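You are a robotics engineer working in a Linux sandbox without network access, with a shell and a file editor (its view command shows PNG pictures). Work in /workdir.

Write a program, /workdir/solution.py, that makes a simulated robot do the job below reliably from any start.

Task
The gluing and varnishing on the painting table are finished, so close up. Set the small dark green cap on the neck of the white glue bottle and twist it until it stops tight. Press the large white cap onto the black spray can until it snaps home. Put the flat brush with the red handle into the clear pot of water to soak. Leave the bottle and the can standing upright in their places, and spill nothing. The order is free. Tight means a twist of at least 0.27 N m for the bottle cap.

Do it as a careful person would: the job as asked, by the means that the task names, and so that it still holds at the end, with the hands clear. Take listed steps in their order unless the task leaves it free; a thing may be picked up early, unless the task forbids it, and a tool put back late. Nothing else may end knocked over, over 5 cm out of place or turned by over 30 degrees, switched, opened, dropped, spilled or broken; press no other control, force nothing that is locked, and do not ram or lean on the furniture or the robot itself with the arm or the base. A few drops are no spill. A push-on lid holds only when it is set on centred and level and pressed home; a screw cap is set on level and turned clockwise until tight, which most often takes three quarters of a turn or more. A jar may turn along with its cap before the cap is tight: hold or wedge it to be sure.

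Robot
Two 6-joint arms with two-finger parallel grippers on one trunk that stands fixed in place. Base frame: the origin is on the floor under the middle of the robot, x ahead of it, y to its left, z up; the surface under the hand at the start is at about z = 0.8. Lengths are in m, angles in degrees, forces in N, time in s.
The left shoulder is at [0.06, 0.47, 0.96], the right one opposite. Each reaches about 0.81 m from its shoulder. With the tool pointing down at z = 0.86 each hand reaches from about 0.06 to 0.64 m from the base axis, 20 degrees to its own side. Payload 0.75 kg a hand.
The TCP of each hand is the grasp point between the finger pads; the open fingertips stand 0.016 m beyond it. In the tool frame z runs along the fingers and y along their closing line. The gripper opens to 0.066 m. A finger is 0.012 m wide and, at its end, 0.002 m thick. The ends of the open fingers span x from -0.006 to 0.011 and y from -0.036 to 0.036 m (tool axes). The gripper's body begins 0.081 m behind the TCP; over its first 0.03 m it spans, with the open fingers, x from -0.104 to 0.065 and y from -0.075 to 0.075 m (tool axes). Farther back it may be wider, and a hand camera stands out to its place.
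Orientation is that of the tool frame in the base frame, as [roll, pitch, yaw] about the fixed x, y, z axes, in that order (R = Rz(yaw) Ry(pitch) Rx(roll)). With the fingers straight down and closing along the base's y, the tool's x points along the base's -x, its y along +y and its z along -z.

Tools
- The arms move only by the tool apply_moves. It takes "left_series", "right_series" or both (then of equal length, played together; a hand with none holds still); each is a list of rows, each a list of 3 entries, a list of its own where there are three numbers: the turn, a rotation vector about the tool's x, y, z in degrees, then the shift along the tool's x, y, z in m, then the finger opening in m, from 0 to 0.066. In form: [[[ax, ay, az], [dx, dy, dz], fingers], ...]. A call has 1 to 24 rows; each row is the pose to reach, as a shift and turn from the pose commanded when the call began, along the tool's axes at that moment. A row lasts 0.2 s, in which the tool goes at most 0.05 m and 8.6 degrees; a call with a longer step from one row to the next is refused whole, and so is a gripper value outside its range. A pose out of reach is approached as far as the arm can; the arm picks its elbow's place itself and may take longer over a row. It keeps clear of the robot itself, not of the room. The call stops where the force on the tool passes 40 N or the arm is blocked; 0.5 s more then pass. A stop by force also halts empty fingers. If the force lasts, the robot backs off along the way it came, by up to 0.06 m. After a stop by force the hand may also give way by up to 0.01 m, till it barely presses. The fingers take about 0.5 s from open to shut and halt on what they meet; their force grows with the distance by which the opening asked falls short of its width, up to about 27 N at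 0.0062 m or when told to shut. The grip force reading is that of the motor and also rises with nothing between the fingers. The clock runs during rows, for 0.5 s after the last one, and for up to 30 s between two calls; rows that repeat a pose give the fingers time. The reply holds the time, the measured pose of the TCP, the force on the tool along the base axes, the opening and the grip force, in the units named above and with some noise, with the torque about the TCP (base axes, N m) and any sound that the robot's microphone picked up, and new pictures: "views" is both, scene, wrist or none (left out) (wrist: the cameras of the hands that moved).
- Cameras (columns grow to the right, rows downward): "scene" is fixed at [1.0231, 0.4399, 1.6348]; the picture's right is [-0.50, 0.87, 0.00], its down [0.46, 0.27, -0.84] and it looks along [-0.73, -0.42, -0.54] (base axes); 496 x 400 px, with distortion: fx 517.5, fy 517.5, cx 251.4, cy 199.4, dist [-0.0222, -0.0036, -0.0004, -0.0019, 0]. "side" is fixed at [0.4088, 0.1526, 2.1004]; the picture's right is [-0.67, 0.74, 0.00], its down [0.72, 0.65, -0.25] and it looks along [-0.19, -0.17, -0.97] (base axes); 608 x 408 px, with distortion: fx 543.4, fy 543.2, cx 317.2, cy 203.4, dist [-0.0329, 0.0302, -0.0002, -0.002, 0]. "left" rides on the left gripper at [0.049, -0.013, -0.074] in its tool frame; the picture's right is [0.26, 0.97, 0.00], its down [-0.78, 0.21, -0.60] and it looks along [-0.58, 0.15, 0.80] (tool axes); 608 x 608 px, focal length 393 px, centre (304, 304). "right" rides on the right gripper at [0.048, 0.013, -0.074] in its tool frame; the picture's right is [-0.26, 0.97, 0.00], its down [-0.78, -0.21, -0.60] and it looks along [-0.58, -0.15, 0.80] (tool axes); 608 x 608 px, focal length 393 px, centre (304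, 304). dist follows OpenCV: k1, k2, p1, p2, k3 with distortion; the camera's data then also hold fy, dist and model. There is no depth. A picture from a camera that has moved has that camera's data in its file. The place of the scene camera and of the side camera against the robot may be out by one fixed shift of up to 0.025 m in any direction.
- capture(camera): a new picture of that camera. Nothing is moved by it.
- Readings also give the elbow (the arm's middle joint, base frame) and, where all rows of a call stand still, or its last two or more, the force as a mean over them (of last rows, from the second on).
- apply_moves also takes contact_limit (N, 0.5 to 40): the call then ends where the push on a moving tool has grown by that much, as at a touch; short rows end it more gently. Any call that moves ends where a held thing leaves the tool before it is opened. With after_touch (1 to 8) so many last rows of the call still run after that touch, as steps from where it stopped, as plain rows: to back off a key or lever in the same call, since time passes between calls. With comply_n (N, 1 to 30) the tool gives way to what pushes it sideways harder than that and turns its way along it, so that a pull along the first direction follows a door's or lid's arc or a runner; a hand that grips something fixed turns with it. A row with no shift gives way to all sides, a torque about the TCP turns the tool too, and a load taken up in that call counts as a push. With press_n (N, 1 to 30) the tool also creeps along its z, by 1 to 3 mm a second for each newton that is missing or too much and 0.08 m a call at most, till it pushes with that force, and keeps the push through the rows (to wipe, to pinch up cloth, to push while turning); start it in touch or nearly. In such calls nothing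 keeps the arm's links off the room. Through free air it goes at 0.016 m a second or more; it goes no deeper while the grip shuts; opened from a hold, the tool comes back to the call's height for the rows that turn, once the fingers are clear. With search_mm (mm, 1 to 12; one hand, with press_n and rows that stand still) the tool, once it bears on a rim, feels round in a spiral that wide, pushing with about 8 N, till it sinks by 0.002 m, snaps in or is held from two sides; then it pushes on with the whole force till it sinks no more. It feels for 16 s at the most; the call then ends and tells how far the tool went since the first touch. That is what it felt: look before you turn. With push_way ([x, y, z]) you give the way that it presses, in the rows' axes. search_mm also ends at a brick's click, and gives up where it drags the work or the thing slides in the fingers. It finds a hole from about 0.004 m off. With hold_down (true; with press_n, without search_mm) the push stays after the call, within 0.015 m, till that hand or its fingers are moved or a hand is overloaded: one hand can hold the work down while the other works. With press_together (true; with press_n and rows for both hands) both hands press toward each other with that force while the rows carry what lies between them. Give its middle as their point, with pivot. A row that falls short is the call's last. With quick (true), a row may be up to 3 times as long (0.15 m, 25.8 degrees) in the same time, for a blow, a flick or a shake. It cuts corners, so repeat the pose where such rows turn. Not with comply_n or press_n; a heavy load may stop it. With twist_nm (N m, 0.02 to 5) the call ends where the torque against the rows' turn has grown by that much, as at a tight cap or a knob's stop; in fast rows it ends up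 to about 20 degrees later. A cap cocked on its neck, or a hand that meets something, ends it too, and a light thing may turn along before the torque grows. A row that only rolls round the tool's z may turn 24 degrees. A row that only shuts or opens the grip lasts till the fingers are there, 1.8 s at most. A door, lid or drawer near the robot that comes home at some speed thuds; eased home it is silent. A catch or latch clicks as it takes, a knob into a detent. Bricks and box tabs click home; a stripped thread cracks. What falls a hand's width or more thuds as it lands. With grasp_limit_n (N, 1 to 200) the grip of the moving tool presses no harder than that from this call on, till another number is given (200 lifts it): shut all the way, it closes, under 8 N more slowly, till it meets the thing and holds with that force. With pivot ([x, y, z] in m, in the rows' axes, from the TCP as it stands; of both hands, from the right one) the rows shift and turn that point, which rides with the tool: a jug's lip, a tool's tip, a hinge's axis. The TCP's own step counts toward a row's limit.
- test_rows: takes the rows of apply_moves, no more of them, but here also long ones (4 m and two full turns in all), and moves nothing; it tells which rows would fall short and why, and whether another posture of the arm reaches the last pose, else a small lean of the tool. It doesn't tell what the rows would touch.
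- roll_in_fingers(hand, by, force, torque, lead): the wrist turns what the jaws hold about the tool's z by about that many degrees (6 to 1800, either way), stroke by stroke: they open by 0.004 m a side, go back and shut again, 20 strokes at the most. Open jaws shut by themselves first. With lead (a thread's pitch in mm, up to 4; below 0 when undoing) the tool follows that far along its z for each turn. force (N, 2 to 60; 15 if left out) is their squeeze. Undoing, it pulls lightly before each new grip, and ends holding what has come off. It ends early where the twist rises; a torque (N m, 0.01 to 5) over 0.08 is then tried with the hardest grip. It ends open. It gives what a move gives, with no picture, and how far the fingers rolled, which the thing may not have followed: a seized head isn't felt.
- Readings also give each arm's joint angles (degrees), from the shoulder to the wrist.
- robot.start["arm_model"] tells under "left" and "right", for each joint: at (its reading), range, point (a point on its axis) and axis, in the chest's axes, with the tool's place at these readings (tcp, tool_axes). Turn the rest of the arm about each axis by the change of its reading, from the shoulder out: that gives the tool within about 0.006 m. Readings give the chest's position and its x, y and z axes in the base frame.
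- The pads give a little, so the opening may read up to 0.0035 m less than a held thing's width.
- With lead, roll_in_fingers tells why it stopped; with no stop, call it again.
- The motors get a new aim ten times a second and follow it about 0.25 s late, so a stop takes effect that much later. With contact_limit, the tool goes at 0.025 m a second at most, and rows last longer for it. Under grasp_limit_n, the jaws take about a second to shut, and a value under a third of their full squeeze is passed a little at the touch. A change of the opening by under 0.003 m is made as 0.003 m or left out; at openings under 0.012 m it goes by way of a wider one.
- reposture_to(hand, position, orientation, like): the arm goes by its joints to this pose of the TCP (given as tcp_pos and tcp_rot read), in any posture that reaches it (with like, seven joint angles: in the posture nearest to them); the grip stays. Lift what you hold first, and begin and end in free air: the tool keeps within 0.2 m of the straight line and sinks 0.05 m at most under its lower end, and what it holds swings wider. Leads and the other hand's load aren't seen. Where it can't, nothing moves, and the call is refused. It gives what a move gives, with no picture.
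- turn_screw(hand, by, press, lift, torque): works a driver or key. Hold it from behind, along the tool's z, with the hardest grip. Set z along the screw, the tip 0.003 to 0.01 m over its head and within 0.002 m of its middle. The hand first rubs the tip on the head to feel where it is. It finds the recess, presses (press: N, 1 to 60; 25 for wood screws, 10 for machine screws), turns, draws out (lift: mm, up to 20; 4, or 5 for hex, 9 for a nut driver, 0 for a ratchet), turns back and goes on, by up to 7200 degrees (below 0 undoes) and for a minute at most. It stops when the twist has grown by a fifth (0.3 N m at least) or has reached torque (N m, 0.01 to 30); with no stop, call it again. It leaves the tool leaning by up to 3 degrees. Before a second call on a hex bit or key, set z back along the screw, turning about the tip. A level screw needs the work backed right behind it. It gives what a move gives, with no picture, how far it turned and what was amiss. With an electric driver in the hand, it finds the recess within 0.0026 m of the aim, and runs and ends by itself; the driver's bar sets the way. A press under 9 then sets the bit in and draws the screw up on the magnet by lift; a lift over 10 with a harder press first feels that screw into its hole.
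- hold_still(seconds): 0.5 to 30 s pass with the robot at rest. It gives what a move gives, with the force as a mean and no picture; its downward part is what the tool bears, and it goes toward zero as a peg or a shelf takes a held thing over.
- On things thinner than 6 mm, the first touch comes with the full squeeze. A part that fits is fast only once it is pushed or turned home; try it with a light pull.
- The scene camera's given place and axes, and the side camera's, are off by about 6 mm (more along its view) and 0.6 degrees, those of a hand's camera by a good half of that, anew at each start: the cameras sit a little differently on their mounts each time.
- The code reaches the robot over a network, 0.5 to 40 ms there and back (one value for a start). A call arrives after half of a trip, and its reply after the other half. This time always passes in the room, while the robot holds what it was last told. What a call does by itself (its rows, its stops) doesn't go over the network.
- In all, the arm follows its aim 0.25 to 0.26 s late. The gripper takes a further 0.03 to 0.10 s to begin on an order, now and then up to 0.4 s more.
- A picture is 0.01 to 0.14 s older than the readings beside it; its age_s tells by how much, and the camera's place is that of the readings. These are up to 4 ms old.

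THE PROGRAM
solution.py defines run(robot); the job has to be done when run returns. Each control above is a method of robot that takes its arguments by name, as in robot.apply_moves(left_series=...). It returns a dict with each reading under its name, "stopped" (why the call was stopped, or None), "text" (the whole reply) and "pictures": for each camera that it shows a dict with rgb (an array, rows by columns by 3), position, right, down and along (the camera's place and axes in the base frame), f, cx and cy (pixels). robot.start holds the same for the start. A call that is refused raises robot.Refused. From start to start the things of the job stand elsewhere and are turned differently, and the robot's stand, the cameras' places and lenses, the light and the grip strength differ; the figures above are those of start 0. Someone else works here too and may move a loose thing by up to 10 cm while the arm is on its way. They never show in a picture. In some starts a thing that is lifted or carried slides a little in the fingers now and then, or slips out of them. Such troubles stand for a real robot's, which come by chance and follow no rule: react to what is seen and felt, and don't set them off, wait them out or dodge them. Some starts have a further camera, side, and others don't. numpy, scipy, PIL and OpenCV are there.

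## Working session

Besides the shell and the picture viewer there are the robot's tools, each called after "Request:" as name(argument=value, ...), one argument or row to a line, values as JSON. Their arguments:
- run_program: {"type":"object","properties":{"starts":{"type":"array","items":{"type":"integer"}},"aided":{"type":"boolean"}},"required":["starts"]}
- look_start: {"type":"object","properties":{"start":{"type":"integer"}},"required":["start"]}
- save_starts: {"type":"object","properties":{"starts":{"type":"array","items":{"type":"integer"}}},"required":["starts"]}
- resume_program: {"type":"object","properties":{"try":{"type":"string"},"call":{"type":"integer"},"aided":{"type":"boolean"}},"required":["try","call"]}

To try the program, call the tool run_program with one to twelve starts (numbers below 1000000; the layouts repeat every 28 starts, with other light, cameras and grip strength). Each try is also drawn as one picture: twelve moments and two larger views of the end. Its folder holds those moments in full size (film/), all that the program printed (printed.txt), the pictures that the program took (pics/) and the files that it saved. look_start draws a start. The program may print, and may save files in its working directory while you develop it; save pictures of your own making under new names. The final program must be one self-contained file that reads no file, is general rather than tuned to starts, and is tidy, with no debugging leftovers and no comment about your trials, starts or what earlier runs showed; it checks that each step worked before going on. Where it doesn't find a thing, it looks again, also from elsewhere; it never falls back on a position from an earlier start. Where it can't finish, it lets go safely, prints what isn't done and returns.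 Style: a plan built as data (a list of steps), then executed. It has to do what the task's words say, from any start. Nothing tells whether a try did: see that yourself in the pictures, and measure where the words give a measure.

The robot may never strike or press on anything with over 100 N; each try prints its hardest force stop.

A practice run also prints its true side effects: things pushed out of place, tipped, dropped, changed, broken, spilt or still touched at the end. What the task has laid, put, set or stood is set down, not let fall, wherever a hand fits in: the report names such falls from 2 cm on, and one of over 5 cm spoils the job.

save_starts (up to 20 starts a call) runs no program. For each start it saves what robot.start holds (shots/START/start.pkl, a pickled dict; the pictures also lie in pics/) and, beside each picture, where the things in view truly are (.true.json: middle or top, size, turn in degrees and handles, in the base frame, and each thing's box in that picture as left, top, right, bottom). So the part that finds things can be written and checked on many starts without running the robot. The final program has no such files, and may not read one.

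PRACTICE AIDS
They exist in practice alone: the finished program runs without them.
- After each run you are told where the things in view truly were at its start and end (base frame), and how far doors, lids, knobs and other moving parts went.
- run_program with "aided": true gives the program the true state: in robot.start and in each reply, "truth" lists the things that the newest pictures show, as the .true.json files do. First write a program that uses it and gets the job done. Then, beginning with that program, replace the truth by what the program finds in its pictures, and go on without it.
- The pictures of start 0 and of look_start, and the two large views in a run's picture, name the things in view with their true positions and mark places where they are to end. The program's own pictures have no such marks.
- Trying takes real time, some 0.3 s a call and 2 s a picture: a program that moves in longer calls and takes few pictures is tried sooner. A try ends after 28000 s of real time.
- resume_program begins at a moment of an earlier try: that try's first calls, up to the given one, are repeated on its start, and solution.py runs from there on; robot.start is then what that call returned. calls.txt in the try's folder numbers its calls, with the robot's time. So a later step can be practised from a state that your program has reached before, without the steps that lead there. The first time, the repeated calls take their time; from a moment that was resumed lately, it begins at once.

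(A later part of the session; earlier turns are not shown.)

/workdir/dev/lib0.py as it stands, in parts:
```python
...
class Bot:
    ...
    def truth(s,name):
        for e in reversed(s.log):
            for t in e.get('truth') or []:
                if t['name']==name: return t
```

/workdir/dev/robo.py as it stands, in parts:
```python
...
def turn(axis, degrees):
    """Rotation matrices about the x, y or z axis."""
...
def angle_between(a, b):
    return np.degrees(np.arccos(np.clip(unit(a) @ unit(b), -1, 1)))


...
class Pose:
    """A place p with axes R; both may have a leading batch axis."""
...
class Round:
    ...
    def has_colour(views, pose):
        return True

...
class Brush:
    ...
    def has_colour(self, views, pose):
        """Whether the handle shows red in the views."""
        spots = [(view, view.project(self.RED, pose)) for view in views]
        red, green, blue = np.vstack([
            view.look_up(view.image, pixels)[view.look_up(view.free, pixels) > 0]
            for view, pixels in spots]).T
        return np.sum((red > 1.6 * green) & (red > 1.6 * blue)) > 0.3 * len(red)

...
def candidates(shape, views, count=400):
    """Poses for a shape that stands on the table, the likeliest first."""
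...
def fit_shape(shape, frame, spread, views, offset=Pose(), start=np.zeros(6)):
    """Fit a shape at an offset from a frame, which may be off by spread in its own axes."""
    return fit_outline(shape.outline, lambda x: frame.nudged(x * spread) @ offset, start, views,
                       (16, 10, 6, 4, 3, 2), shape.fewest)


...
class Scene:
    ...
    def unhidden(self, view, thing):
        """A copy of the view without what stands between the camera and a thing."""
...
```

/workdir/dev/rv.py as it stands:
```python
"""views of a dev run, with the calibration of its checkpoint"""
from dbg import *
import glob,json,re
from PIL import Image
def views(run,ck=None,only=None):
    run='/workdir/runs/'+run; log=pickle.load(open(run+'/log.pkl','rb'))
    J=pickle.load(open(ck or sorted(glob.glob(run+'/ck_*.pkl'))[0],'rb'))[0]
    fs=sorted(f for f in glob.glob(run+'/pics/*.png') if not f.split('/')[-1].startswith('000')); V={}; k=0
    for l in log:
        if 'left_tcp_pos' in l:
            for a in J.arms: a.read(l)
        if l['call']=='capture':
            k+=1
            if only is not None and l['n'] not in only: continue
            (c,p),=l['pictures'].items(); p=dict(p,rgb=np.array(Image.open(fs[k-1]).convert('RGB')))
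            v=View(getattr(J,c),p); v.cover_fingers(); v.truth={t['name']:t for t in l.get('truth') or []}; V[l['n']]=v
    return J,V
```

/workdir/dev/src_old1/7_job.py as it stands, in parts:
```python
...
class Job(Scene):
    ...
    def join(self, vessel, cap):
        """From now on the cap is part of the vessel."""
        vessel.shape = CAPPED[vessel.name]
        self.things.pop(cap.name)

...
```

Request:
run_program(
  starts=[148,149,156,152],
  aided=true,
)

```text
start 148: the program ran to its end; ended at 412 s after 197 calls; force stops 1, the hardest at 40 N; side effects: brush small is still touched; picture: runs/048_start148/film.png
truly, at the start (base frame, m): glue bottle middle [0.391, 0.112, 0.878], turned -96.0 degrees; spray can middle [0.463, -0.127, 0.905], turned -136.0 degrees; small brush middle [0.321, -0.095, 0.805], turned -110.0 degrees; brush pot middle [0.446, -0.002, 0.86], turned 99.0 degrees; spray nozzle middle [0.463, -0.127, 1.022], slid to -0.0 (shut 0.0, open 0.003); bottle cap middle [0.34, 0.18, 0.809], turned -90.0 degrees; spray can cap middle [0.36, -0.26, 0.827], turned -90.0 degrees
truly, at the end (base frame, m): glue bottle middle [0.391, 0.112, 0.878], turned -96.0 degrees; spray can middle [0.463, -0.127, 0.905], turned -136.0 degrees; small brush middle [0.407, -0.161, 0.828], turned 128.0 degrees; brush pot middle [0.446, -0.002, 0.86], turned 99.0 degrees; spray can cap middle [0.36, -0.26, 0.827], turned -90.0 degrees; spray nozzle middle [0.463, -0.127, 1.022], slid to -0.0 (shut 0.0, open 0.003); bottle cap middle [0.34, 0.18, 0.809], turned -90.0 degrees
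truly, parts that move: spray nozzle slides from 0 (shut) to 3 (open) mm: -0 at the start, -0 to -0 on the way, -0 at the end

start 149: the program ran to its end; ended at 388 s after 178 calls; force stops 0; side effects: none; picture: runs/048_start149/film.png
truly, at the start (base frame, m): glue bottle middle [0.509, 0.113, 0.878], turned 15.0 degrees; spray can middle [0.516, -0.231, 0.905], turned 49.0 degrees; small brush middle [0.333, -0.093, 0.805], turned -84.0 degrees; brush pot middle [0.473, -0.041, 0.86], turned -121.0 degrees; spray nozzle middle [0.516, -0.231, 1.022], slid to -0.0 (shut 0.0, open 0.003); spray can cap middle [0.41, -0.26, 0.827], turned -90.0 degrees; bottle cap middle [0.39, 0.18, 0.809], turned -90.0 degrees
truly, at the end (base frame, m): glue bottle middle [0.509, 0.113, 0.878], turned 15.0 degrees; spray can middle [0.516, -0.231, 0.905], turned 49.0 degrees; small brush middle [0.491, -0.024, 0.895], turned -133.0 degrees; brush pot middle [0.473, -0.041, 0.86], turned -121.0 degrees; spray nozzle middle [0.516, -0.231, 1.022], slid to -0.0 (shut 0.0, open 0.003); spray can cap middle [0.41, -0.26, 0.827], turned -90.0 degrees; bottle cap middle [0.39, 0.18, 0.809], turned -90.0 degrees
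truly, parts that move: spray nozzle slides from 0 (shut) to 3 (open) mm: -0 at the start, -0 to -0 on the way, -0 at the end

start 156: the program ran to its end; ended at 1134 s after 495 calls; force stops 0; side effects: none; picture: runs/048_start156/film.png
truly, at the start (base frame, m): glue bottle middle [0.408, 0.155, 0.878], turned 143.0 degrees; spray can middle [0.306, -0.098, 0.905], turned 33.0 degrees; small brush middle [0.292, 0.112, 0.805], turned 94.0 degrees; brush pot middle [0.443, -0.001, 0.86], turned -5.0 degrees; spray nozzle middle [0.306, -0.098, 1.022], slid to -0.0 (shut 0.0, open 0.003); spray can cap middle [0.36, -0.21, 0.827], turned -90.0 degrees; bottle cap middle [0.34, 0.23, 0.809], turned -90.0 degrees
truly, at the end (base frame, m): glue bottle middle [0.408, 0.155, 0.878], turned 143.0 degrees; spray can middle [0.306, -0.098, 0.905], turned 33.0 degrees; small brush middle [0.454, -0.007, 0.887], turned 156.0 degrees; brush pot middle [0.443, -0.001, 0.86], turned -5.0 degrees; spray nozzle middle [0.306, -0.098, 1.022], slid to -0.0 (shut 0.0, open 0.003); spray can cap middle [0.36, -0.21, 0.827], turned -90.0 degrees; bottle cap middle [0.34, 0.23, 0.809], turned -90.0 degrees
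truly, parts that move: spray nozzle slides from 0 (shut) to 3 (open) mm: -0 at the start, -0 to -0 on the way, -0 at the end
Trouble while trying to put the brush into the pot: the brush is not where it was.
Trouble while trying to put the brush into the pot: the brush is not where it was.
Trouble while trying to put the brush into the pot: could not make sure where the brush is.
Trouble while trying to put the brush into the pot: stopped in row 5 (left hand): the held thing left the tool; the commanded pose is now the measured one.
Trouble while trying to put the brush into the pot: stopped in row 20 (left hand): the held thing left the tool; the commanded pose is now the measured one.
Trouble while trying to put the brush into the pot: did not find the brush.

start 152: the program ran to its end; ended at 256 s after 108 calls; force stops 0; side effects: none; picture: runs/048_start152/film.png
truly, at the start (base frame, m): glue bottle middle [0.404, 0.094, 0.878], turned -108.0 degrees; spray can middle [0.329, -0.202, 0.905], turned 162.0 degrees; small brush middle [0.297, -0.026, 0.805], turned 64.0 degrees; brush pot middle [0.446, -0.036, 0.86], turned 3.0 degrees; spray nozzle middle [0.329, -0.202, 1.022], slid to -0.0 (shut 0.0, open 0.003); bottle cap middle [0.34, 0.13, 0.809], turned -90.0 degrees; spray can cap middle [0.36, -0.31, 0.827], turned -90.0 degrees
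truly, at the end (base frame, m): glue bottle middle [0.404, 0.094, 0.878], turned -108.0 degrees; spray can middle [0.329, -0.202, 0.905], turned 162.0 degrees; small brush middle [0.41, -0.188, 0.805], turned 128.0 degrees; brush pot middle [0.446, -0.036, 0.86], turned 3.0 degrees; spray can cap middle [0.36, -0.31, 0.827], turned -90.0 degrees; spray nozzle middle [0.329, -0.202, 1.022], slid to -0.0 (shut 0.0, open 0.003); cotton rag middle [0.819, -0.35, 0.825], its own corners [[0.77, -0.329, 0.815], [0.769, -0.338, 0.815], [0.865, -0.389, 0.82], [0.87, -0.315, 0.825]], 31% lying open; bottle cap middle [0.34, 0.13, 0.809], turned -90.0 degrees; roller tray middle [0.894, -0.227, 0.837], turned -112.0 degrees
truly, parts that move: spray nozzle slides from 0 (shut) to 3 (open) mm: -0 at the start, -0 to -0 on the way, -0 at the end
```

```bash
cd /workdir/runs; for d in 048_*; do echo "## $d"; grep -E "TILT|=====|!!!|Trouble:|Error|LOCATE brush|END" $d/dev.txt | cut -c1-130 | head -32; done
```

```text
## 048_start148
 33 LOCATE brush 16 True sup 0.62 p [0.3234, -0.0918, 0.8007] moved None err [2.4, 3.2]
 58 TILT [0.327, -0.1344, 0.9017] ([0.371, -0.104, 0.805], 97.0, 0)
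 95 LOCATE brush 14 True sup 0.61 p [0.3742, -0.1034, 0.7999] moved [51.4, -10.9, -1.3] err [3.2, 0.6]
118 TILT [0.3617, -0.163, 0.8769] ([0.364, -0.087, 0.805], 129.0, 0)
157 LOCATE brush 14 True sup 0.54 p [0.3676, -0.0859, 0.7996] moved [-5.3, 17.1, -3.4] err [3.6, 1.1]
robo.Trouble: stopped in row 3 (right hand): the force on the tool passed its limit at 40 N (the readings are from after the stop)
197 END 411.5 grip 0.2 32.6
## 048_start149
 33 LOCATE brush 16 True sup 0.6 p [0.3335, -0.0916, 0.8009] moved None err [0.5, 1.4]
 56 TILT [0.3725, -0.1426, 0.9045] ([0.366, -0.085, 0.859], 75.0, 90)
 92 LOCATE brush!EDGE 14 True sup 0.55 p [0.369, -0.0996, 0.7978] moved [34.5, -8.2, -3.9] err [-1.0, -6.6]
 92 ===== park 210.0
 92 ===== lay_brush_flat 210.0
148 LOCATE brush 14 True sup 0.66 p [0.3679, -0.0947, 0.8005] moved [-0.4, -4.0, 0.6] err [-0.1, -1.7]
148 ===== take_brush 326.2
166 ===== dip_brush 360.0
178 END 388.3 grip 0.2 33.3
## 048_start152
 33 LOCATE brush 16 True sup 0.63 p [0.2924, -0.0258, 0.7996] moved None err [-4.6, 0.2]
 57 TILT [0.4872, -0.1782, 0.8998] ([0.435, -0.182, 0.855], 143.0, 147)
 93 LOCATE brush 14 True sup 0.54 p [0.4086, -0.1813, 0.8006] moved [116.5, -157.2, -3.6] err [-0.4, 2.7]
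robo.Trouble: stopped in row 2 (right hand): the held thing left the tool; the commanded pose is now the measured one
108 END 255.7 grip 0.2 33.4
## 048_start156
 33 LOCATE brush 16 True sup 0.6 p [0.2966, 0.1142, 0.7998] moved None err [4.6, 2.2]
 58 TILT [0.4595, 0.258, 0.9354] ([0.462, 0.185, 0.815], -7.0, 8)
 93 LOCATE brush!EDGE 14 True sup 0.41 p [0.2955, 0.1141, 0.8011] moved [-0.1, -1.2, -0.4] err [-166.5, -70.9]
 93 ===== park 213.1
 93 ===== lay_brush_flat 213.1
134 LOCATE brush!EDGE 14 True sup 0.53 p [0.2938, 0.1142, 0.8019] moved [-1.7, 0.1, 0.8] err [-168.2, -70.8]
141 !!!!! Trouble('the brush is not where it was')
141 ===== make_safe 347.0
176 LOCATE brush!EDGE 14 True sup 0.51 p [0.2929, 0.1261, 0.8033] moved [-0.2, 10.7, 1.7] err [-169.1, -58.9]
176 ===== park 426.1
176 ===== lay_brush_flat 426.1
216 LOCATE brush!EDGE 14 True sup 0.5 p [0.2937, 0.1354, 0.8043] moved [0.8, 9.3, 1.0] err [-168.3, -49.6]
224 !!!!! Trouble('the brush is not where it was')
224 ===== make_safe 562.3
263 LOCATE brush!EDGE 14 True sup 0.68 p [0.2945, 0.1351, 0.8032] moved [-1.9, -0.5, -0.9] err [-167.5, -49.9]
263 ===== park 648.1
263 ===== lay_brush_flat 648.1
300 LOCATE brush 14 True sup 0.44 p [0.4704, 0.1883, 0.8034] moved [175.9, 53.2, 0.2] err [8.4, 3.3]
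303 !!!!! Trouble('could not make sure where the brush is')
303 ===== make_safe 768.3
339 LOCATE brush 14 True sup 0.56 p [0.4643, 0.1917, 0.8144] moved [-6.1, 3.4, 11.0] err [2.3, 6.7]
339 ===== park 843.9
339 ===== lay_brush_flat 843.9
339 ===== take_brush 843.9
362 !!!!! Trouble('stopped in row 5 (left hand): the held thing left the tool; the commanded pose is now the measured one')
362 ===== make_safe 888.0
402 LOCATE brush 14 True sup 0.51 p [0.4661, 0.2267, 0.8051] moved [1.5, 35.3, -10.6] err [3.1, 5.7]
402 ===== park 967.8
402 ===== lay_brush_flat 967.8
402 ===== take_brush 967.8
452 ===== dip_brush 1039.1
458 !!!!! Trouble('stopped in row 20 (left hand): the held thing left the tool; the commanded pose is now the measured one')
```

```bash
cd /workdir/dev; awk '$1>=157' ../runs/048_start148/dev.txt | grep -v LOCATE | cut -c1-170 | head -40; cat > t25.py <<'E'
from rv import *
def test(run,a,b,ck):
    d='/workdir/runs/'+run
    J,V=views(run,d+'/'+ck+'.pkl',only=set(range(a,b+1)))
    br=J.things['brush']; br.shape=SHAPES['brush']; W=[J.unhidden(v,br) for v in V.values()][-14:]
    G=[(i,g) for i,g in enumerate(candidates(br.shape,W,400)) if g.p[0]>J.table_edge and br.shape.has_colour(W,g)]
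    T=[v.truth['small brush'] for v in W if 'small brush' in v.truth][0]
    o=[]
    for i,g in G[:3]+[(-1,Pose([T['centre'][0],T['centre'][1],.8],turn('z',T['yaw'])))]:
        f=[fit_shape(s,g,br.spread,W) for s in STANCES['brush']]; w=fit_shape(br.shape,g,br.spread+[0,0,.006,6,4,0],W)
        o.append('%d d%.0f %.2f/%.2f wide %.2f z%.3f t%.0f c%d'%(i,1e3*np.linalg.norm(g.p[:2]-T['centre'][:2]),f[0][1],f[1][1],w[1],w[0].p[2],angle_between(w[0].axis,UP),br.shape.has_colour(W,g)))
    print(run,len(W),T['centre'][2],T['tilt'],' | '.join(o),flush=True)
for a,b in ((59,93),(98,134),(142,176),(180,216),(225,263),(266,300)): test('048_start156',a,b,'ck_093')
for s in (131,146,147,148,149): test('042_start%d'%s,0,33,sorted(glob.glob('/workdir/runs/042_start%d/ck_*'%s))[1].split('/')[-1][:-4])
E
OMP_NUM_THREADS=1 timeout 550 python t25.py
```

```text
158 jaws right 0.048 -> 0.0475 at [0.2724, -0.3465, 1.1522]
161 locate brush 1 True sup 0.61 p [0.366, -0.0861, 0.8012] moved [-1.6, -0.3, 1.6] err [2.0, 0.9]
163 reach right [0.3314, -0.0443, 0.8384] calls 2 err [-1.5, -0.1, -0.9] [0.1, -0.1, -0.2] q [70.0, 53.0, 56.0, -34.0, 93.0, -54.0]
164 locate brush 1 True sup 0.64 p [0.3664, -0.0862, 0.7995] moved [0.5, -0.1, -1.8] err [2.4, 0.8]
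168 reach right [0.3321, -0.0441, 0.8367] calls 4 err [0.2, -0.3, -0.4] [-0.5, -0.3, 0.7] q [70.0, 54.0, 56.0, -33.0, 93.0, -54.0]
172 reach right [0.3321, -0.0441, 0.8117] calls 4 err [1.6, -1.1, -0.4] [-0.1, 0.3, 0.2] q [70.0, 56.0, 56.0, -34.0, 91.0, -53.0]
173 jaws right 0.0 -> 0.0238 at [0.3325, -0.0434, 0.8131]
176 reach right [0.3325, -0.0434, 0.8251] calls 3 err [0.5, -0.4, -1.1] [0.2, 0.1, -0.0] q [70.0, 55.0, 56.0, -34.0, 92.0, -53.0]
177 hold brush sup 0.72 p [33.3, 0.0, 45.8] change [0.4, -0.7, 0.1] [-0.0, 1.6, 0.5] w 0.0238 truth ([0.366, -0.086, 0.818], 129.0, 1)
180 reach right [0.3317, -0.0441, 0.8265] calls 3 err [1.6, -0.7, -2.4] [0.3, -0.3, 0.2] q [70.0, 53.0, 58.0, -32.0, 91.0, -54.0]
181 hold brush sup 0.73 p [33.5, -0.1, 46.1] change [0.1, -0.1, 0.4] [-0.1, 1.1, 0.4] w 0.0238 truth ([0.365, -0.086, 0.82], 129.0, 2)
183 reach right [0.3366, -0.0541, 0.8271] calls 2 err [-0.8, -0.2, 0.6] [0.0, -0.1, -0.1] q [69.0, 52.0, 61.0, -33.0, 89.0, -54.0]
184 hold brush sup 0.72 p [30.8, 0.3, 49.7] change [-2.3, 0.4, 3.4] [-0.2, -3.3, 0.1] w 0.0238 truth ([0.37, -0.097, 0.816], 129.0, 2)
185 reach right [0.3469, -0.074, 0.827] calls 1 err [0.8, -0.7, -1.2] [0.0, -0.1, -0.1] q [67.0, 48.0, 67.0, -33.0, 86.0, -54.0]
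186 hold brush sup 0.68 p [33.4, -0.2, 46.3] change [0.3, -0.0, 0.0] [-0.1, 1.1, 0.2] w 0.0238 truth ([0.38, -0.117, 0.818], 129.0, 2)
188 reach right [0.3624, -0.0987, 0.8201] calls 2 err [1.4, -0.3, -0.8] [0.2, 0.1, 0.3] q [64.0, 46.0, 74.0, -35.0, 81.0, -53.0]
189 hold brush sup 0.72 p [32.4, -0.0, 46.1] change [0.4, -0.9, 9.7] [0.4, -2.3, -0.3] w 0.0238 truth ([0.396, -0.142, 0.812], 129.0, 2)
191 reach right [0.3678, -0.1137, 0.8268] calls 2 err [-0.1, -0.4, 0.9] [0.1, -0.0, -0.0] q [63.0, 43.0, 78.0, -35.0, 79.0, -54.0]
192 hold brush sup 0.65 p [33.0, 0.1, 46.4] change [-0.3, -0.3, 0.5] [0.1, -0.1, -0.0] w 0.0238 truth ([0.401, -0.157, 0.816], 129.0, 2)
193 reach right [0.3727, -0.1237, 0.8272] calls 1 err [1.4, 0.3, -0.0] [-0.1, -0.2, 0.0] q [62.0, 42.0, 80.0, -36.0, 78.0, -54.0]
194 hold brush sup 0.7 p [32.1, 0.1, 51.2] change [-0.9, 0.0, 4.8] [0.2, -14.7, -0.2] w 0.0238 truth ([0.406, -0.168, 0.818], 129.0, 2)
195 hold brush sup 0.53 p [30.2, -1.4, 58.7] change [-1.9, -1.5, 7.5] [1.7, -8.4, -1.1] w 0.0238 truth ([0.406, -0.168, 0.818], 129.0, 2)
197    >> apply_moves ['stopped in row 3 (right hand): the force on the tool passed its limit at 40 N (the readings are from after the stop); the commanded pose is now th
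197 Traceback (most recent call last):
  File "/workdir/dev/dbg.py", line 100, in guard
    try: f()
         ~^^
  File "solution.py", line 13, in go
    J.take_brush(); arm=J.bearer(b)
    ~~~~~~~~~~~~^^
  File "/workdir/dev/robo.py", line 1570, in take_brush
    self.make_room(brush, taker, self.arms)
    ~~~~~~~~~~~~~~^^^^^^^^^^^^^^^^^^^^^^^^^
  File "/workdir/dev/robo.py", line 1422, in make_room
    self.carry(carrier, thing, spot)
    ~~~~~~~~~~^^^^^^^^^^^^^^^^^^^^^^
  File "/workdir/dev/robo.py", line 1399, in carry
    self.set_down(arm)
    ~~~~~~~~~~~~~^^^^^
  File "/workdir/dev/robo.py", line 1245, in set_down
048_start156 14 0.815 8 113 d9 0.39/0.26 wide 0.56 z0.811 t8 c1 | 181 d38 0.27/0.28 wide 0.37 z0.804 t40 c1 | 259 d36 0.30/0.30 wide 0.30 z0.796 t17 c1 | -1 d0 0.40/0.25 wide 0.56 z0.811 t8 c1
048_start156 14 0.815 8 -1 d0 0.39/0.28 wide 0.57 z0.810 t9 c1
048_start156 14 0.815 8 176 d37 0.27/0.30 wide 0.50 z0.809 t42 c1 | 188 d36 0.30/0.31 wide 0.32 z0.797 t13 c1 | 193 d34 0.29/0.32 wide 0.33 z0.801 t15 c1 | -1 d0 0.41/0.33 wide 0.57 z0.811 t9 c1
048_start156 14 0.815 8 133 d9 0.37/0.31 wide 0.56 z0.811 t8 c1 | 221 d39 0.29/0.35 wide 0.47 z0.804 t39 c1 | 268 d34 0.26/0.18 wide 0.29 z0.802 t17 c1 | -1 d0 0.40/0.28 wide 0.56 z0.811 t8 c1
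048_start156 14 0.815 8 156 d35 0.35/0.32 wide 0.35 z0.799 t22 c1 | -1 d0 0.41/0.29 wide 0.58 z0.810 t9 c1
048_start156 14 0.815 8 185 d36 0.32/0.29 wide 0.35 z0.797 t9 c1 | 198 d37 0.29/0.30 wide 0.39 z0.809 t41 c1 | 333 d8 0.43/0.36 wide 0.57 z0.811 t10 c1 | -1 d0 0.43/0.32 wide 0.57 z0.811 t10 c1
042_start131 14 0.805 0 0 d4 0.67/0.39 wide 0.65 z0.800 t10 c1 | 1 d26 0.42/0.43 wide 0.43 z0.800 t3 c1 | 10 d97 0.44/0.39 wide 0.47 z0.795 t15 c1 | -1 d0 0.67/0.42 wide 0.65 z0.800 t10 c1
042_start146 14 0.805 0 0 d4 0.61/0.42 wide 0.65 z0.801 t6 c1 | 53 d94 0.40/0.39 wide 0.41 z0.801 t9 c1 | 66 d55 0.37/0.39 wide 0.38 z0.804 t12 c1 | -1 d0 0.61/0.42 wide 0.65 z0.801 t6 c1
042_start147 14 0.805 0 0 d6 0.59/0.48 wide 0.58 z0.800 t1 c1 | 55 d25 0.40/0.36 wide 0.39 z0.800 t2 c1 | 228 d94 0.34/0.31 wide 0.36 z0.795 t4 c1 | -1 d0 0.59/0.47 wide 0.59 z0.800 t1 c1
042_start148 14 0.805 0 0 d3 0.64/0.39 wide 0.64 z0.801 t7 c1 | 1 d26 0.39/0.34 wide 0.37 z0.799 t15 c1 | 11 d46 0.32/0.34 wide 0.32 z0.795 t5 c1 | -1 d0 0.64/0.37 wide 0.64 z0.801 t7 c1
042_start149 14 0.805 0 0 d3 0.61/0.43 wide 0.67 z0.800 t13 c1 | 10 d29 0.36/0.37 wide 0.35 z0.799 t8 c1 | -1 d0 0.61/0.43 wide 0.67 z0.800 t13 c1
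```

```bash
cd /workdir/dev; export OMP_NUM_THREADS=1; sed -i "s/^VAR=.*/VAR=[(0,0),(.003,.003),(.005,.005)]/" t18.py; timeout 570 python t18.py 048_start148 048_start149 048_start156 042_start13 042_start147 > t18c.txt 2>&1 & timeout 570 python t18.py 042_start15 042_start149 042_start148 042_start146 042_start126 > t18d.txt 2>&1; wait; python - <<'E'
import numpy as np
R=[l.split() for f in ('t18c.txt','t18d.txt') for l in open(f)]
print([r for r in R if len(r)!=7][:6])
R=[r for r in R if len(r)==7 and r[2]!='None' and r[3]!='nan']
A=np.array([[float(x) for x in r[3:]] for r in R])
print(len(A))
for i in range(A.shape[1]):
    e=np.abs(A[:,i]); print(i,'>4',(e>4).sum(),'>6',(e>6).sum(),'>9',(e>9).sum(),'rms %.2f'%np.sqrt((e**2).mean()), 'max',e.max())
for r,a in zip(R,A):
    if np.abs(a[1:]).max()>5.5: print(*r)
E
```

```text
[['Traceback', '(most', 'recent', 'call', 'last):'], ['File', '"/workdir/dev/t18.py",', 'line', '16,', 'in', '<module>'], ["J,V=views(run,sorted(glob.glob(d+'/ck_*.pkl'))[1],only={e[0]", 'for', 'e', 'in', 'ev}|{int(e[2][1].split()[0])', 'for', 'e', 'in', 'ev', 'if', 'e[2]})'], ['~~~~~~~~~~~~~~~~~~~~~~~~~~~~~~~~^^^'], ['IndexError:', 'list', 'index', 'out', 'of', 'range']]
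42
0 >4 7 >6 7 >9 7 rms 8.31 max 29.2
1 >4 3 >6 0 >9 0 rms 1.85 max 5.8
2 >4 3 >6 0 >9 0 rms 1.74 max 5.8
3 >4 3 >6 0 >9 0 rms 1.74 max 5.8
042_start149 90 65 0.2 5.8 5.8 5.8
```

```bash
cd /workdir/dev; wc -l src/*.py; cat src/6_scene.py
```

```text
  129 src/1_geometry.py
  408 src/2_arm.py
  136 src/3_vision.py
   89 src/4_calibration.py
  210 src/5_things.py
  318 src/6_scene.py
  412 src/7_job.py
   53 src/8_plan.py
 1755 total
# ---------------------------------------------------------------- the scene

SURVEY = np.array([[72, 14, 50, -26, 114, -10], [52, -8, 90, -30, 102, -42],
                   [60, -28, 104, -28, 95, -62], [2, -30, 100, 25, 98, -85],
                   [10, 13, 58, 31, 108, -125], [28, 15, 55, 31, 112, 100],
                   [30, -20, 92, 0, 106, 45]], float)
PARKED = SURVEY[-1]
OTHER_ANGLES = np.array([[0, 0, 0, 0, 0, 0], [7, 0, 0, 0, -10, 25], [-7, 0, 0, 0, -10, -25]])
WORK_AREA = block((0.25, 0.55, -0.3, 0.3, 0), (0.25, 0.55, -0.3, 0.3, 0), 0.02)
GLIMPSED, SEEN, SURELY_SEEN = 0.3, 0.42, 0.55  # shares of an outline that have to lie on edges
SMALL_OPENING = 0.048  # for the bottle's neck, its cap and the brush
VANTAGE_SHIFTS = np.array([(x, y, z) for x in np.linspace(-0.15, 0.15, 13)
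                           for y in np.linspace(-0.15, 0.15, 13) for z in (0.03, 0.06, 0.1, 0.14)])
VANTAGE_TURNS = [(yaw, pitch) for yaw in (0, 45, -45, 90, -90) for pitch in (0, 25, -25, 50, -50)]
SLIP = np.array([0.005, 0.001, 0.005, 1, 5, 1])  # how a thing may shift and turn in the jaws


def has_moved(before, after, tolerance=0.008):
    step = before.offset_to(after)
    return np.linalg.norm(step[:3] * [1, 1, 0.5]) > tolerance or np.linalg.norm(step[3:]) > 5


class Thing:
    def __init__(self, name):
        self.name, self.shape = name, SHAPES[name]
        self.pose = None  # while it is held: where it is to be set down
        self.home = None  # where it was before the robot moved it
        self.on_table = True

    @property
    def spread(self):
        """How far it may be from where it was last seen."""
        return np.array([0.006, 0.006, 0.0015, 0, 0, 4 * (len(self.shape.yaws) > 1)])


class Scene:
    """Where the things and the arms are, and how to look for them and get to them."""

    def __init__(self, robot):
        self.robot = robot
        self.arms = self.left, self.right = Arm(robot, 'left'), Arm(robot, 'right')
        self.things = {name: Thing(name) for name in SHAPES}
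        self.table_edge = None
        self.angles = cycle(OTHER_ANGLES)

    def bearer(self, thing):
        return next((arm for arm in self.arms if arm.held is thing), None)

    def pose_of(self, thing):
        arm = self.bearer(thing)
        return arm.pose @ arm.hold if arm else thing.pose

    def cloud(self, thing):
        pose = self.pose_of(thing)
        return pose(thing.shape.points) if pose else WORK_AREA + UP * (TABLE + thing.shape.height)

    def others(self, *things):
        return [other for other in self.things.values() if other not in things]

    def partner(self, arm):
        return self.left if arm is self.right else self.right

    def nearest_arm(self, point):
        return min(self.arms, key=lambda arm: np.linalg.norm(point - arm.shoulder))

    def obstacles(self, arm, *spared, opening=None):
        """What is in an arm's way. The spared things do not count, be they held or not."""
        clouds = [self.cloud(thing) for thing in self.others(arm.held, *spared)]
        load = arm.load[:0] if arm.held in spared else arm.load
        return Obstacles(arm, clouds, self.partner(arm), opening or arm.width, load)

    def travel(self, arm, posture):
        arm.sweep(self.obstacles(arm).route(posture))

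    def highest_first(self):
        return sorted(self.arms, key=lambda arm: -arm.pose.p[2])

    def park(self, *arms):
        for arm in arms or self.highest_first():
            if np.abs(arm.q - PARKED).max() > 10:
                self.travel(arm, PARKED)

    # Looking

    def snap(self, arm):
        view = View(arm, self.robot.capture(camera=arm.name)['pictures'][arm.name])
        view.cover_fingers()
        return view

    def unhidden(self, view, thing):
        """A copy of the view without what stands between the camera and a thing."""
        def distance(other):
            return np.linalg.norm((self.pose_of(other).p - view.pose.p)[:2])

        view, partner = copy(view), self.partner(view.arm)
        view.free = view.free.copy()
        for other in self.others(thing):
            pose = self.pose_of(other)
            if pose and not other.shape.clear and (other is view.arm.held or (
                    thing.pose and other.shape.height > 0.1 and distance(other) < distance(thing))):
                view.cover(other.shape.points, pose)
        if partner.opening == 0:
            for finger in both_fingers(FINGER, partner.width):
                view.cover(finger, partner.pose)
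        return view

    def locate(self, thing, views):
        """Find a thing anywhere on the table; tell whether it was seen."""
        views = [self.unhidden(view, thing) for view in views]
        guesses = [guess for guess in candidates(thing.shape, views)
                   if guess.p[0] > self.table_edge and thing.shape.has_colour(views, guess)][:6]
        last = [thing.pose] if thing.pose else []
        for poses, needed in ((last, SURELY_SEEN), (guesses, SEEN), (last, GLIMPSED)):
            fits = [(*fit_shape(shape, pose, thing.spread, views), shape)
                    for shape in STANCES.get(thing.name, [thing.shape]) for pose in poses]
            if best_fit(fits)[1] >= needed:
                thing.pose, _, thing.shape = best_fit(fits)
                return True
        return False

    def spot(self, thing, view):
        """Look for a thing close to its place; tell whether it was seen."""
        pose, support = track(thing.shape, thing.pose, thing.spread, self.unhidden(view, thing))
        surprise = sum(has_moved(thing.pose, pose, tolerance) for tolerance in (0.003, 0.008))
        if support < (GLIMPSED, SEEN, SURELY_SEEN)[surprise]:
            return False
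        thing.pose = pose
        return True

    def confirm(self, arm, thing):
        """Make sure that a thing that was just let go stands on the table."""
        if not self.spot(thing, self.snap(arm)):
            self.search([thing])

    def seems_gone(self, thing, view):
        """Whether a view shows a thing's place well enough, but not the thing."""
        view = self.unhidden(view, thing)
        if len(view.trace(thing.shape.outline, thing.pose)[0]) < 100:
            return False
        pose, support = track(thing.shape, thing.pose, thing.spread / 3, view)
        return support <= GLIMPSED or has_moved(thing.pose, pose)

    def look_around(self):
        """Views of the table from both hands, at new angles each time."""
        views, angles = [], next(self.angles)
        for arm in self.arms:
            self.park(self.partner(arm))
            for posture in SURVEY + angles:
                self.travel(arm, posture)
                views.append(self.snap(arm))
        self.park()
        return views

    def locate_all(self, views):
        """Bring the places of all things on the table up to date; return those that were seen."""
        return [thing for thing in self.others(self.left.held, self.right.held)
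                if thing.on_table and self.locate(thing, views)]

    def survey(self):
        """Look at the table from all sides, calibrate the arms and find the things."""
        views = [View(arm, self.robot.start['pictures'][arm.name]) for arm in self.arms]
        views += self.look_around()
        for arm in self.arms:
            calibrate_camera(arm, [view for view in views if view.arm is arm])
        for view in views:
            view.cover_fingers()
        calibrate_joints(self.arms, views)
        self.table_edge = table_edge(views)
        self.locate_all(views)

    def search(self, things):
        """Look all over the table once more for these things."""
        seen = self.locate_all(self.look_around())
        missing = [thing.name for thing in things if thing.on_table and thing not in seen]
        if missing:
            raise Trouble('did not find the ' + ' and the '.join(missing))

    def vantage(self, arm, thing, move):
        """A posture near a move's start from which the hand's camera sees the top of a thing."""
        mask = View(arm, self.robot.start['pictures'][arm.name])
        mask.cover_fingers(arm.width)
        mask.cover(arm.load, mask.tool)
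        goal = move.poses[0]
        top = thing.pose(np.vstack([points[::3] for points, _ in thing.shape.marks
                                    if points[0, 2] > thing.shape.height - 0.045]))
        options = []
        for yaw, pitch in VANTAGE_TURNS:
            R = turn('z', yaw) @ goal.R @ turn('y', pitch)
            pixels = mask.project((top - goal.p - VANTAGE_SHIFTS[:, None]) @ R, mask.tool)
            shares = mask.look_up(mask.free, pixels).mean(1)
            costs = (0.15 * (1 - shares) + 0.2 * np.linalg.norm(VANTAGE_SHIFTS, axis=1)
                     + 2e-4 * abs(yaw) + 5e-4 * abs(pitch))
            options += [(cost, [Pose(goal.p + shift, R), goal])
                        for cost, shift in zip(costs[shares > 0.5], VANTAGE_SHIFTS[shares > 0.5])]
        return self.obstacles(arm).choose(options, move.posture).posture

    def approach(self, arm, thing, plan):
        """Go close to a thing and make sure of its place.

        plan() gives the move to be made there. Its poses are returned in the thing's frame: those
        of the tool or, if the hand holds something, those of its load.
        """
        searches = 0
        for _ in range(5):
            move, before, hold = plan(), thing.pose, arm.hold if arm.held else Pose()
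            self.travel(arm, self.vantage(arm, thing, move))
            view = self.snap(arm)
            slid = arm.held and self.check_hold(arm, view)
            if not self.spot(thing, view):
                searches += 1
                if searches > 1 or self.partner(arm).opening == 0:
                    break
                self.search([thing])
            elif not slid and not has_moved(before, thing.pose):
                return [before.inverse() @ pose @ hold for pose in move.poses]
        raise Trouble(f'could not make sure where the {thing.name} is')

    # Handling

    def close_on(self, arm, thing, plan, opening):
        """Close the jaws on a thing. plan() gives the poses that lead up to the grasp."""
        if arm.opening != opening:
            arm.jaws(opening)
        *lead, short, grasp = self.approach(arm, thing, plan)
        for pose in (*lead, short):
            arm.reach(thing.pose @ pose, 0.5)
        if not self.spot(thing, self.snap(arm)):
            raise Trouble(f'the {thing.name} is not where it was')
        arm.reach(thing.pose @ short, 0.3, 0.0007)
        arm.reach(thing.pose @ grasp, 0.25)
        arm.jaws(0.0)
        if not -0.008 < arm.width - thing.shape.width_at(grasp) < 0.005:
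            raise Trouble(f'the jaws missed the {thing.name}')

    def pick_up(self, arm, thing, plan, opening, height=0.025):
        self.close_on(arm, thing, plan, opening)
        arm.hold = arm.pose.inverse() @ thing.pose
        self.lift(arm, thing, height)

    def lift(self, arm, thing, height):
        arm.held = thing
        arm.reach(arm.pose.shifted(height * UP), 0.4)
        self.check_hold(arm, self.snap(arm))

    def check_hold(self, arm, view):
        """See how the held thing sits in the jaws now; tell whether it has slid."""
        shape = arm.held.shape
        (pose, support), tilted = (
            best_fit(track(shape, view.tool, SLIP * [k, 1, k, 1, k * give, 1], view, arm.hold)
                     for k in (1, 2.5)) for give in (0.02, 1))
        if tilted[1] > support and angle_between(tilted[0].axis, pose.axis) > shape.false_tilt:
            pose, support = tilted
        if support < SEEN or arm.is_empty():
            raise Trouble(f'the {arm.held.name} does not sit properly in the jaws')
        before, arm.hold = arm.hold, view.tool.inverse() @ pose
        return has_moved(before, arm.hold, 0.004)

    def deliver(self, arm, thing, plan):
        """Take the held thing to another one, by way of the two poses that plan() gives."""
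        for _ in range(3):
            above, goal = self.approach(arm, thing, plan)
            arm.reach(thing.pose @ above @ arm.hold.inverse(), 0.6)
            view = self.snap(arm)
            if not self.check_hold(arm, view) and not self.seems_gone(thing, view):
                return arm.reach(thing.pose @ goal @ arm.hold.inverse(), 0.3, 0.0007)
        raise Trouble(f'could not line the {arm.held.name} up with the {thing.name}')

    def set_down(self, arm):
        """Lower the held thing to its place on the table and let go of it."""
        thing, place = arm.held, arm.held.pose
        with suppress(Trouble):
            self.check_hold(arm, self.snap(arm))
        arm.reach(place.shifted(0.003 * UP) @ arm.hold.inverse(), 0.4)
        arm.slide(arm.pose.shifted(-0.005 * UP), 0.15)
        self.let_go(arm, way=UP)
        thing.pose = place

    def let_go(self, arm, distance=0.04, way=None):
        """Open the jaws and draw the fingers back, along their length unless a way is given."""
        start = arm.pose
        if arm.held:
            arm.held.pose = start @ arm.hold
        arm.held = None
        arm.jaws(SMALL_OPENING if arm.width < 0.035 else FULLY_OPEN)
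        way = -start.axis if way is None else way
        for inward in (0, 0.4, 1):
            goal = start.shifted(distance * (way + inward * unit(arm.shoulder - start.p)))
            if arm.line(arm.q, goal) is not None:
                return arm.reach(goal, 0.3, 0.005)

    def put_back(self, arm):
        """Take the held thing out of where it is and set it down where it came from."""
        goal = arm.held.pose @ arm.hold.inverse()
        if np.linalg.norm((goal.p - arm.pose.p)[:2]) > 0.02:
            with suppress(Trouble):
                for _ in range(7):
                    if self.obstacles(arm).clearance([arm.q], 0.03) < 0.015:
                        arm.reach(arm.pose.shifted(0.02 * UP), 0.4)
            move = self.obstacles(arm).choose([(0, [goal.shifted(0.04 * UP), goal])], least=0)
            self.travel(arm, move.posture)
        self.set_down(arm)

    def make_safe(self):
        """Empty both hands without dropping anything, and take them out of the way."""
        for arm in self.highest_first():
            if arm.held and not arm.is_empty():
                with suppress(Trouble):
                    self.put_back(arm)
            if arm.held and not arm.is_empty():
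                with suppress(Trouble):
                    arm.lower_to_touch()
            if arm.is_empty():
                arm.held = None
            if arm.opening == 0 or self.obstacles(arm).clearance([arm.q]) < 0.015:
                self.let_go(arm, 0.06)
        self.park()
```

```bash
cd /workdir/dev; cat src/5_things.py
```

```text
# ---------------------------------------------------------------- the things

class Round:
    """A round thing about its z axis. Profile and rings are (radius, height) pairs in mm."""

    yaws, fewest = [0], 50

    def __init__(self, profile, rings, clear=False, false_tilt=0):
        self.profile, self.rings, self.clear = np.array(profile) / 1000, rings, clear
        self.false_tilt = false_tilt  # the tilt that highlights on a rounded edge can feign
        self.marks = [self.circle(r, z, min(0.003, r / 8)) for r, z in np.array(rings) / 1000]
        self.radius, self.height = self.profile.max(0)
        section = np.vstack([[0, 0], self.profile, [0, self.height]])
        line = polyline(np.insert(section, 1, 0, axis=1), 0.006)[0]
        self.points = np.vstack([self.circle(r, z, 0.006)[0]
                                 for r, z in np.vstack([line[:, ::2], self.profile])])

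    @staticmethod
    def circle(radius, height, spacing):
        angle = np.linspace(0, 2 * np.pi, int(2 * np.pi * radius / spacing) + 4, endpoint=False)
        c, s = np.cos(angle), np.sin(angle)
        return np.c_[radius * c, radius * s, height + 0 * c], np.c_[-s, c, 0 * c]

    def radius_at(self, height):
        return np.interp(height, self.profile[:, 1], self.profile[:, 0], left=0, right=0)

    def with_cap(self, cap, height):
        """This shape under a cap that has its lower edge at a height."""
        def stack(own, added):
            return [(r, z) for r, z in own if z < edge - 1] + [(r, z + edge) for r, z in added]

        edge, waist = 1000 * height, (1000 * self.radius_at(height - 0.002), -0.5)
        return Round(stack(1000 * self.profile, [waist, *1000 * cap.profile]),
                     stack(self.rings, cap.rings))

    def width_at(self, tool):
        """How wide the thing is between the fingers of a tool that is placed in its frame."""
        return 2 * self.radius_at(tool([[0, 0, 0], [0, 0, 0.015]])[:, 2]).max()

    @staticmethod
    def has_colour(views, pose):
        return True

    def outline(self, eye):
        """Points and tangents of the rings and of the silhouette, as far as the eye sees them."""
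        parts = list(self.marks)
        wall, way = polyline(np.insert(self.profile, 1, 0, axis=1), 0.003)
        graze = (wall[:, 0] + way[:, 0] / way[:, 2] * (eye[2] - wall[:, 2])) / np.hypot(*eye[:2])
        keep = np.abs(graze) < 0.9
        for side in (1, -1):
            R = turn('z', bearing(eye) + side * np.degrees(np.arccos(graze[keep])))
            parts.append([np.einsum('nij,nj->ni', R, v[keep]) for v in (wall, way)])
        points, tangents = (np.vstack(v) for v in zip(*parts))
        if self.clear:
            return points, tangents
        distances = np.geomspace(0.002, 0.2, 20)[:, None]
        sight = points[:, None] + unit(eye - points)[:, None] * distances
        hidden = np.hypot(sight[..., 0], sight[..., 1]) < self.radius_at(sight[..., 2]) - 0.0004
        return points[~hidden.any(1)], tangents[~hidden.any(1)]


class Brush:
    """The flat brush: x runs from the handle's end to the bristles, and it lies on z = 0."""

    yaws, fewest = range(0, 360, 4), 28  # the fingers may hide all but the handle's end
    clear, height, false_tilt = False, 0.01, 0
    SIDE = np.array([(-97, 1), (-90, 4), (-80, 6.3), (-65, 8), (-50, 8.3), (-35, 7.3), (-20, 5.3),
                     (-12, 5.2), (0, 7), (10, 10.3), (18, 12), (28, 12.3), (95, 12.5)]) / 1000
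    INLAY = np.array([(-66.5, 0), (-64, 2.8), (-56, 4.3), (-38, 4.3), (-29, 2.8), (-26, 0)]) / 1000
    FERRULE = np.array([[(x, -11), (x, 11)] for x in (28.5, 59.5)]) / 1000
    RED = np.array([(x, 0, 8) for x in (-20, -10, 0, 10, 20)]) / 1000
    TIP = np.array([0.096, 0, 0.005])

    def __init__(self):
        self.marks = [self.mark([self.SIDE, self.SIDE * [1, -1]], 0.005),
                      self.mark([self.INLAY, self.INLAY * [1, -1], *self.FERRULE], 0.009)]
        self.points = np.vstack([self.marks[0][0][::2] + [0, 0, z] for z in (-0.004, 0.004)])

    @staticmethod
    def mark(chains, height):
        lines = [polyline(np.insert(chain, 2, height, axis=1), 0.003) for chain in chains]
        return [np.vstack(parts) for parts in zip(*lines)]

    def width_at(self, tool):
        return 2 * np.interp(tool([PAD_TIP])[0, 0], *self.SIDE.T)

    def has_colour(self, views, pose):
        """Whether the handle shows red in the views."""
        spots = [(view, view.project(self.RED, pose)) for view in views]
        red, green, blue = np.vstack([
            view.look_up(view.image, pixels)[view.look_up(view.free, pixels) > 0]
            for view, pixels in spots]).T
        return np.sum((red > 1.6 * green) & (red > 1.6 * blue)) > 0.3 * len(red)

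    def outline(self, eye):
        """Points and tangents of the marks; none if seen edge on, where any one edge would fit."""
        edge_on = abs(eye[2] - self.TIP[2]) < 0.008
        return [np.vstack(parts)[:0 if edge_on else None] for parts in zip(*self.marks)]


class BrushOnEdge(Brush):
    """The brush on its narrow side, as it may land after a fall."""

    height = 0.028
    STANCE = Pose([0, 0, 0.012], turn('y', -2.7) @ turn('x', 90))

    def __init__(self):
        super().__init__()
        self.points = self.STANCE(self.points - [0, 0, 0.005])

    def width_at(self, tool):
        return Brush.height

    def outline(self, eye):
        """The upper edge of the far face, and the lower edge and the ferrule of the near one."""
        near = -0.002 * np.sign(eye[1])
        parts = self.mark([self.SIDE], -near), self.mark([self.SIDE * [1, -1], *self.FERRULE], near)
        points, tangents = (np.vstack(v) for v in zip(*parts))
        return self.STANCE(points), tangents @ self.STANCE.R.T


SHAPES = {
    'bottle': Round([(27, 0), (27.2, 95), (12, 138), (12, 157)],
                    [(27, 0), (27.4, 77.6), (27.4, 87.6), (10.7, 157)]),
    'bottle cap': Round([(15, 0), (15, 17), (13.8, 18)], [(15, 0), (13.8, 18)], false_tilt=7.5),
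    'can': Round([(32.5, 0), (32.5, 188), (29, 190), (20, 205), (13.4, 209), (13.4, 213),
                  (6.5, 214), (5.9, 228.8)], [(32, 0), (32.5, 188.2), (13.4, 213), (5.9, 228.8)]),
    'can cap': Round([(33, 0), (31.9, 51.5), (30.5, 54)], [(33.1, 0), (31.4, 52.9)], false_tilt=6),
    'pot': Round([(46.5, 0), (46.5, 97), (43, 106), (42.5, 119)],
                 [(46, 0), (46.2, 40), (42.5, 119)], clear=True),
    'brush': Brush(),
}
STANCES = {'brush': [SHAPES['brush'], BrushOnEdge()]}  # for things that can lie in several ways


# ---------------------------------------------------------------- finding the things

SCATTER = np.random.default_rng(0).normal(0, 1.5, (2500, 6))  # in standard deviations
CELL = 0.002
GRID = np.stack(np.meshgrid(np.arange(0.15, 0.68, CELL), np.arange(-0.52, 0.52, CELL)), -1)


def shared_edges(views, height):
    """The edge directions, as doubled angles, that the views agree on in a level plane."""
    total, count = 0, 0.5
    for view in views:
        pixels = view.project(np.insert(GRID, 2, TABLE + height, axis=2)).astype(np.float32)
        seen = cv2.erode(view.look_up(view.free, pixels), np.ones((3, 3)))
        flattened = cv2.remap(view.image, pixels, None, cv2.INTER_LINEAR)
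        total = total + seen * edge_directions(flattened, 10)
        count = count + seen
    return np.complex64(total / count)


def table_edge(views):
    """The x at which the bright table top begins."""
    strip = np.insert(GRID[np.abs(GRID[:, 0, 1]) < 0.3, :100], 2, TABLE, axis=2)
    shades = []
    for view in views:
        pixels = view.project(strip)
        seen = view.look_up(view.free, pixels)
        shades.append(np.where(seen, view.look_up(view.image[..., 0], pixels), np.nan))
    profile = np.nanpercentile(shades, 35, axis=(0, 1))
    rise = profile[4:] - profile[:-4]
    return strip[0, np.nonzero(rise > 0.6 * np.nanmax(rise))[0][-1] + 1, 0]


def candidates(shape, views, count=400):
    """Poses for a shape that stands on the table, the likeliest first."""
    fields = [shared_edges(views, points[0, 2]) for points, _ in shape.marks]
    scores = np.zeros((len(shape.yaws), *GRID.shape[:2]), np.float32)
    half = int(np.abs(shape.points[:, :2]).max() / CELL) + 2
    for score, yaw in zip(scores, shape.yaws):
        for field, mark in zip(fields, shape.marks):
            points, tangents = (v @ turn('z', yaw).T for v in mark)
            template = np.zeros((2 * half + 1, 2 * half + 1), np.complex64)
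            column, row = np.rint(points[:, :2] / CELL).astype(int).T + half
            np.add.at(template, (row, column), -(tangents @ [1, 1j, 0]) ** 2)
            for part in (np.real, np.imag):
                score += cv2.filter2D(part(field), -1, part(template),
                                      borderType=cv2.BORDER_CONSTANT)
    best = scores.max(0)
    rows, columns = np.nonzero(best == cv2.dilate(best, np.ones((7, 7))))
    order = np.argsort(-best[rows, columns])[:count]
    return [Pose([*GRID[r, c], TABLE], turn('z', shape.yaws[scores[:, r, c].argmax()]))
            for r, c in zip(rows[order], columns[order])]


def fit_shape(shape, frame, spread, views, offset=Pose(), start=np.zeros(6)):
    """Fit a shape at an offset from a frame, which may be off by spread in its own axes."""
    return fit_outline(shape.outline, lambda x: frame.nudged(x * spread) @ offset, start, views,
                       (16, 10, 6, 4, 3, 2), shape.fewest)


def track(shape, frame, spread, view, offset=Pose()):
    """Fit a shape to one view, starting from the likeliest of many poses round the expected one."""
    points, tangents = (v[::2] for v in shape.outline(((frame @ offset).inverse() @ view.pose).p))
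    scattered = Pose(SCATTER[:, :3] * spread[:3], from_rotvec(SCATTER[:, 3:] * spread[3:]))
    pixels, ahead = (view.project(scattered(offset(v)), frame)
                     for v in (points, points + 1e-4 * tangents))
    normals = unit(ahead - pixels) @ [1j, 1]
    scores = (view.look_up(view.grain(), pixels) * normals ** 2).real.sum(1)
    starts = [np.zeros(6), *SCATTER[np.argsort(-scores)[:5]]]
    return best_fit(fit_shape(shape, frame, spread, [view], offset, start) for start in starts)


def best_fit(fits):
    return max(fits, key=lambda fit: fit[1], default=(None, 0.0))
```

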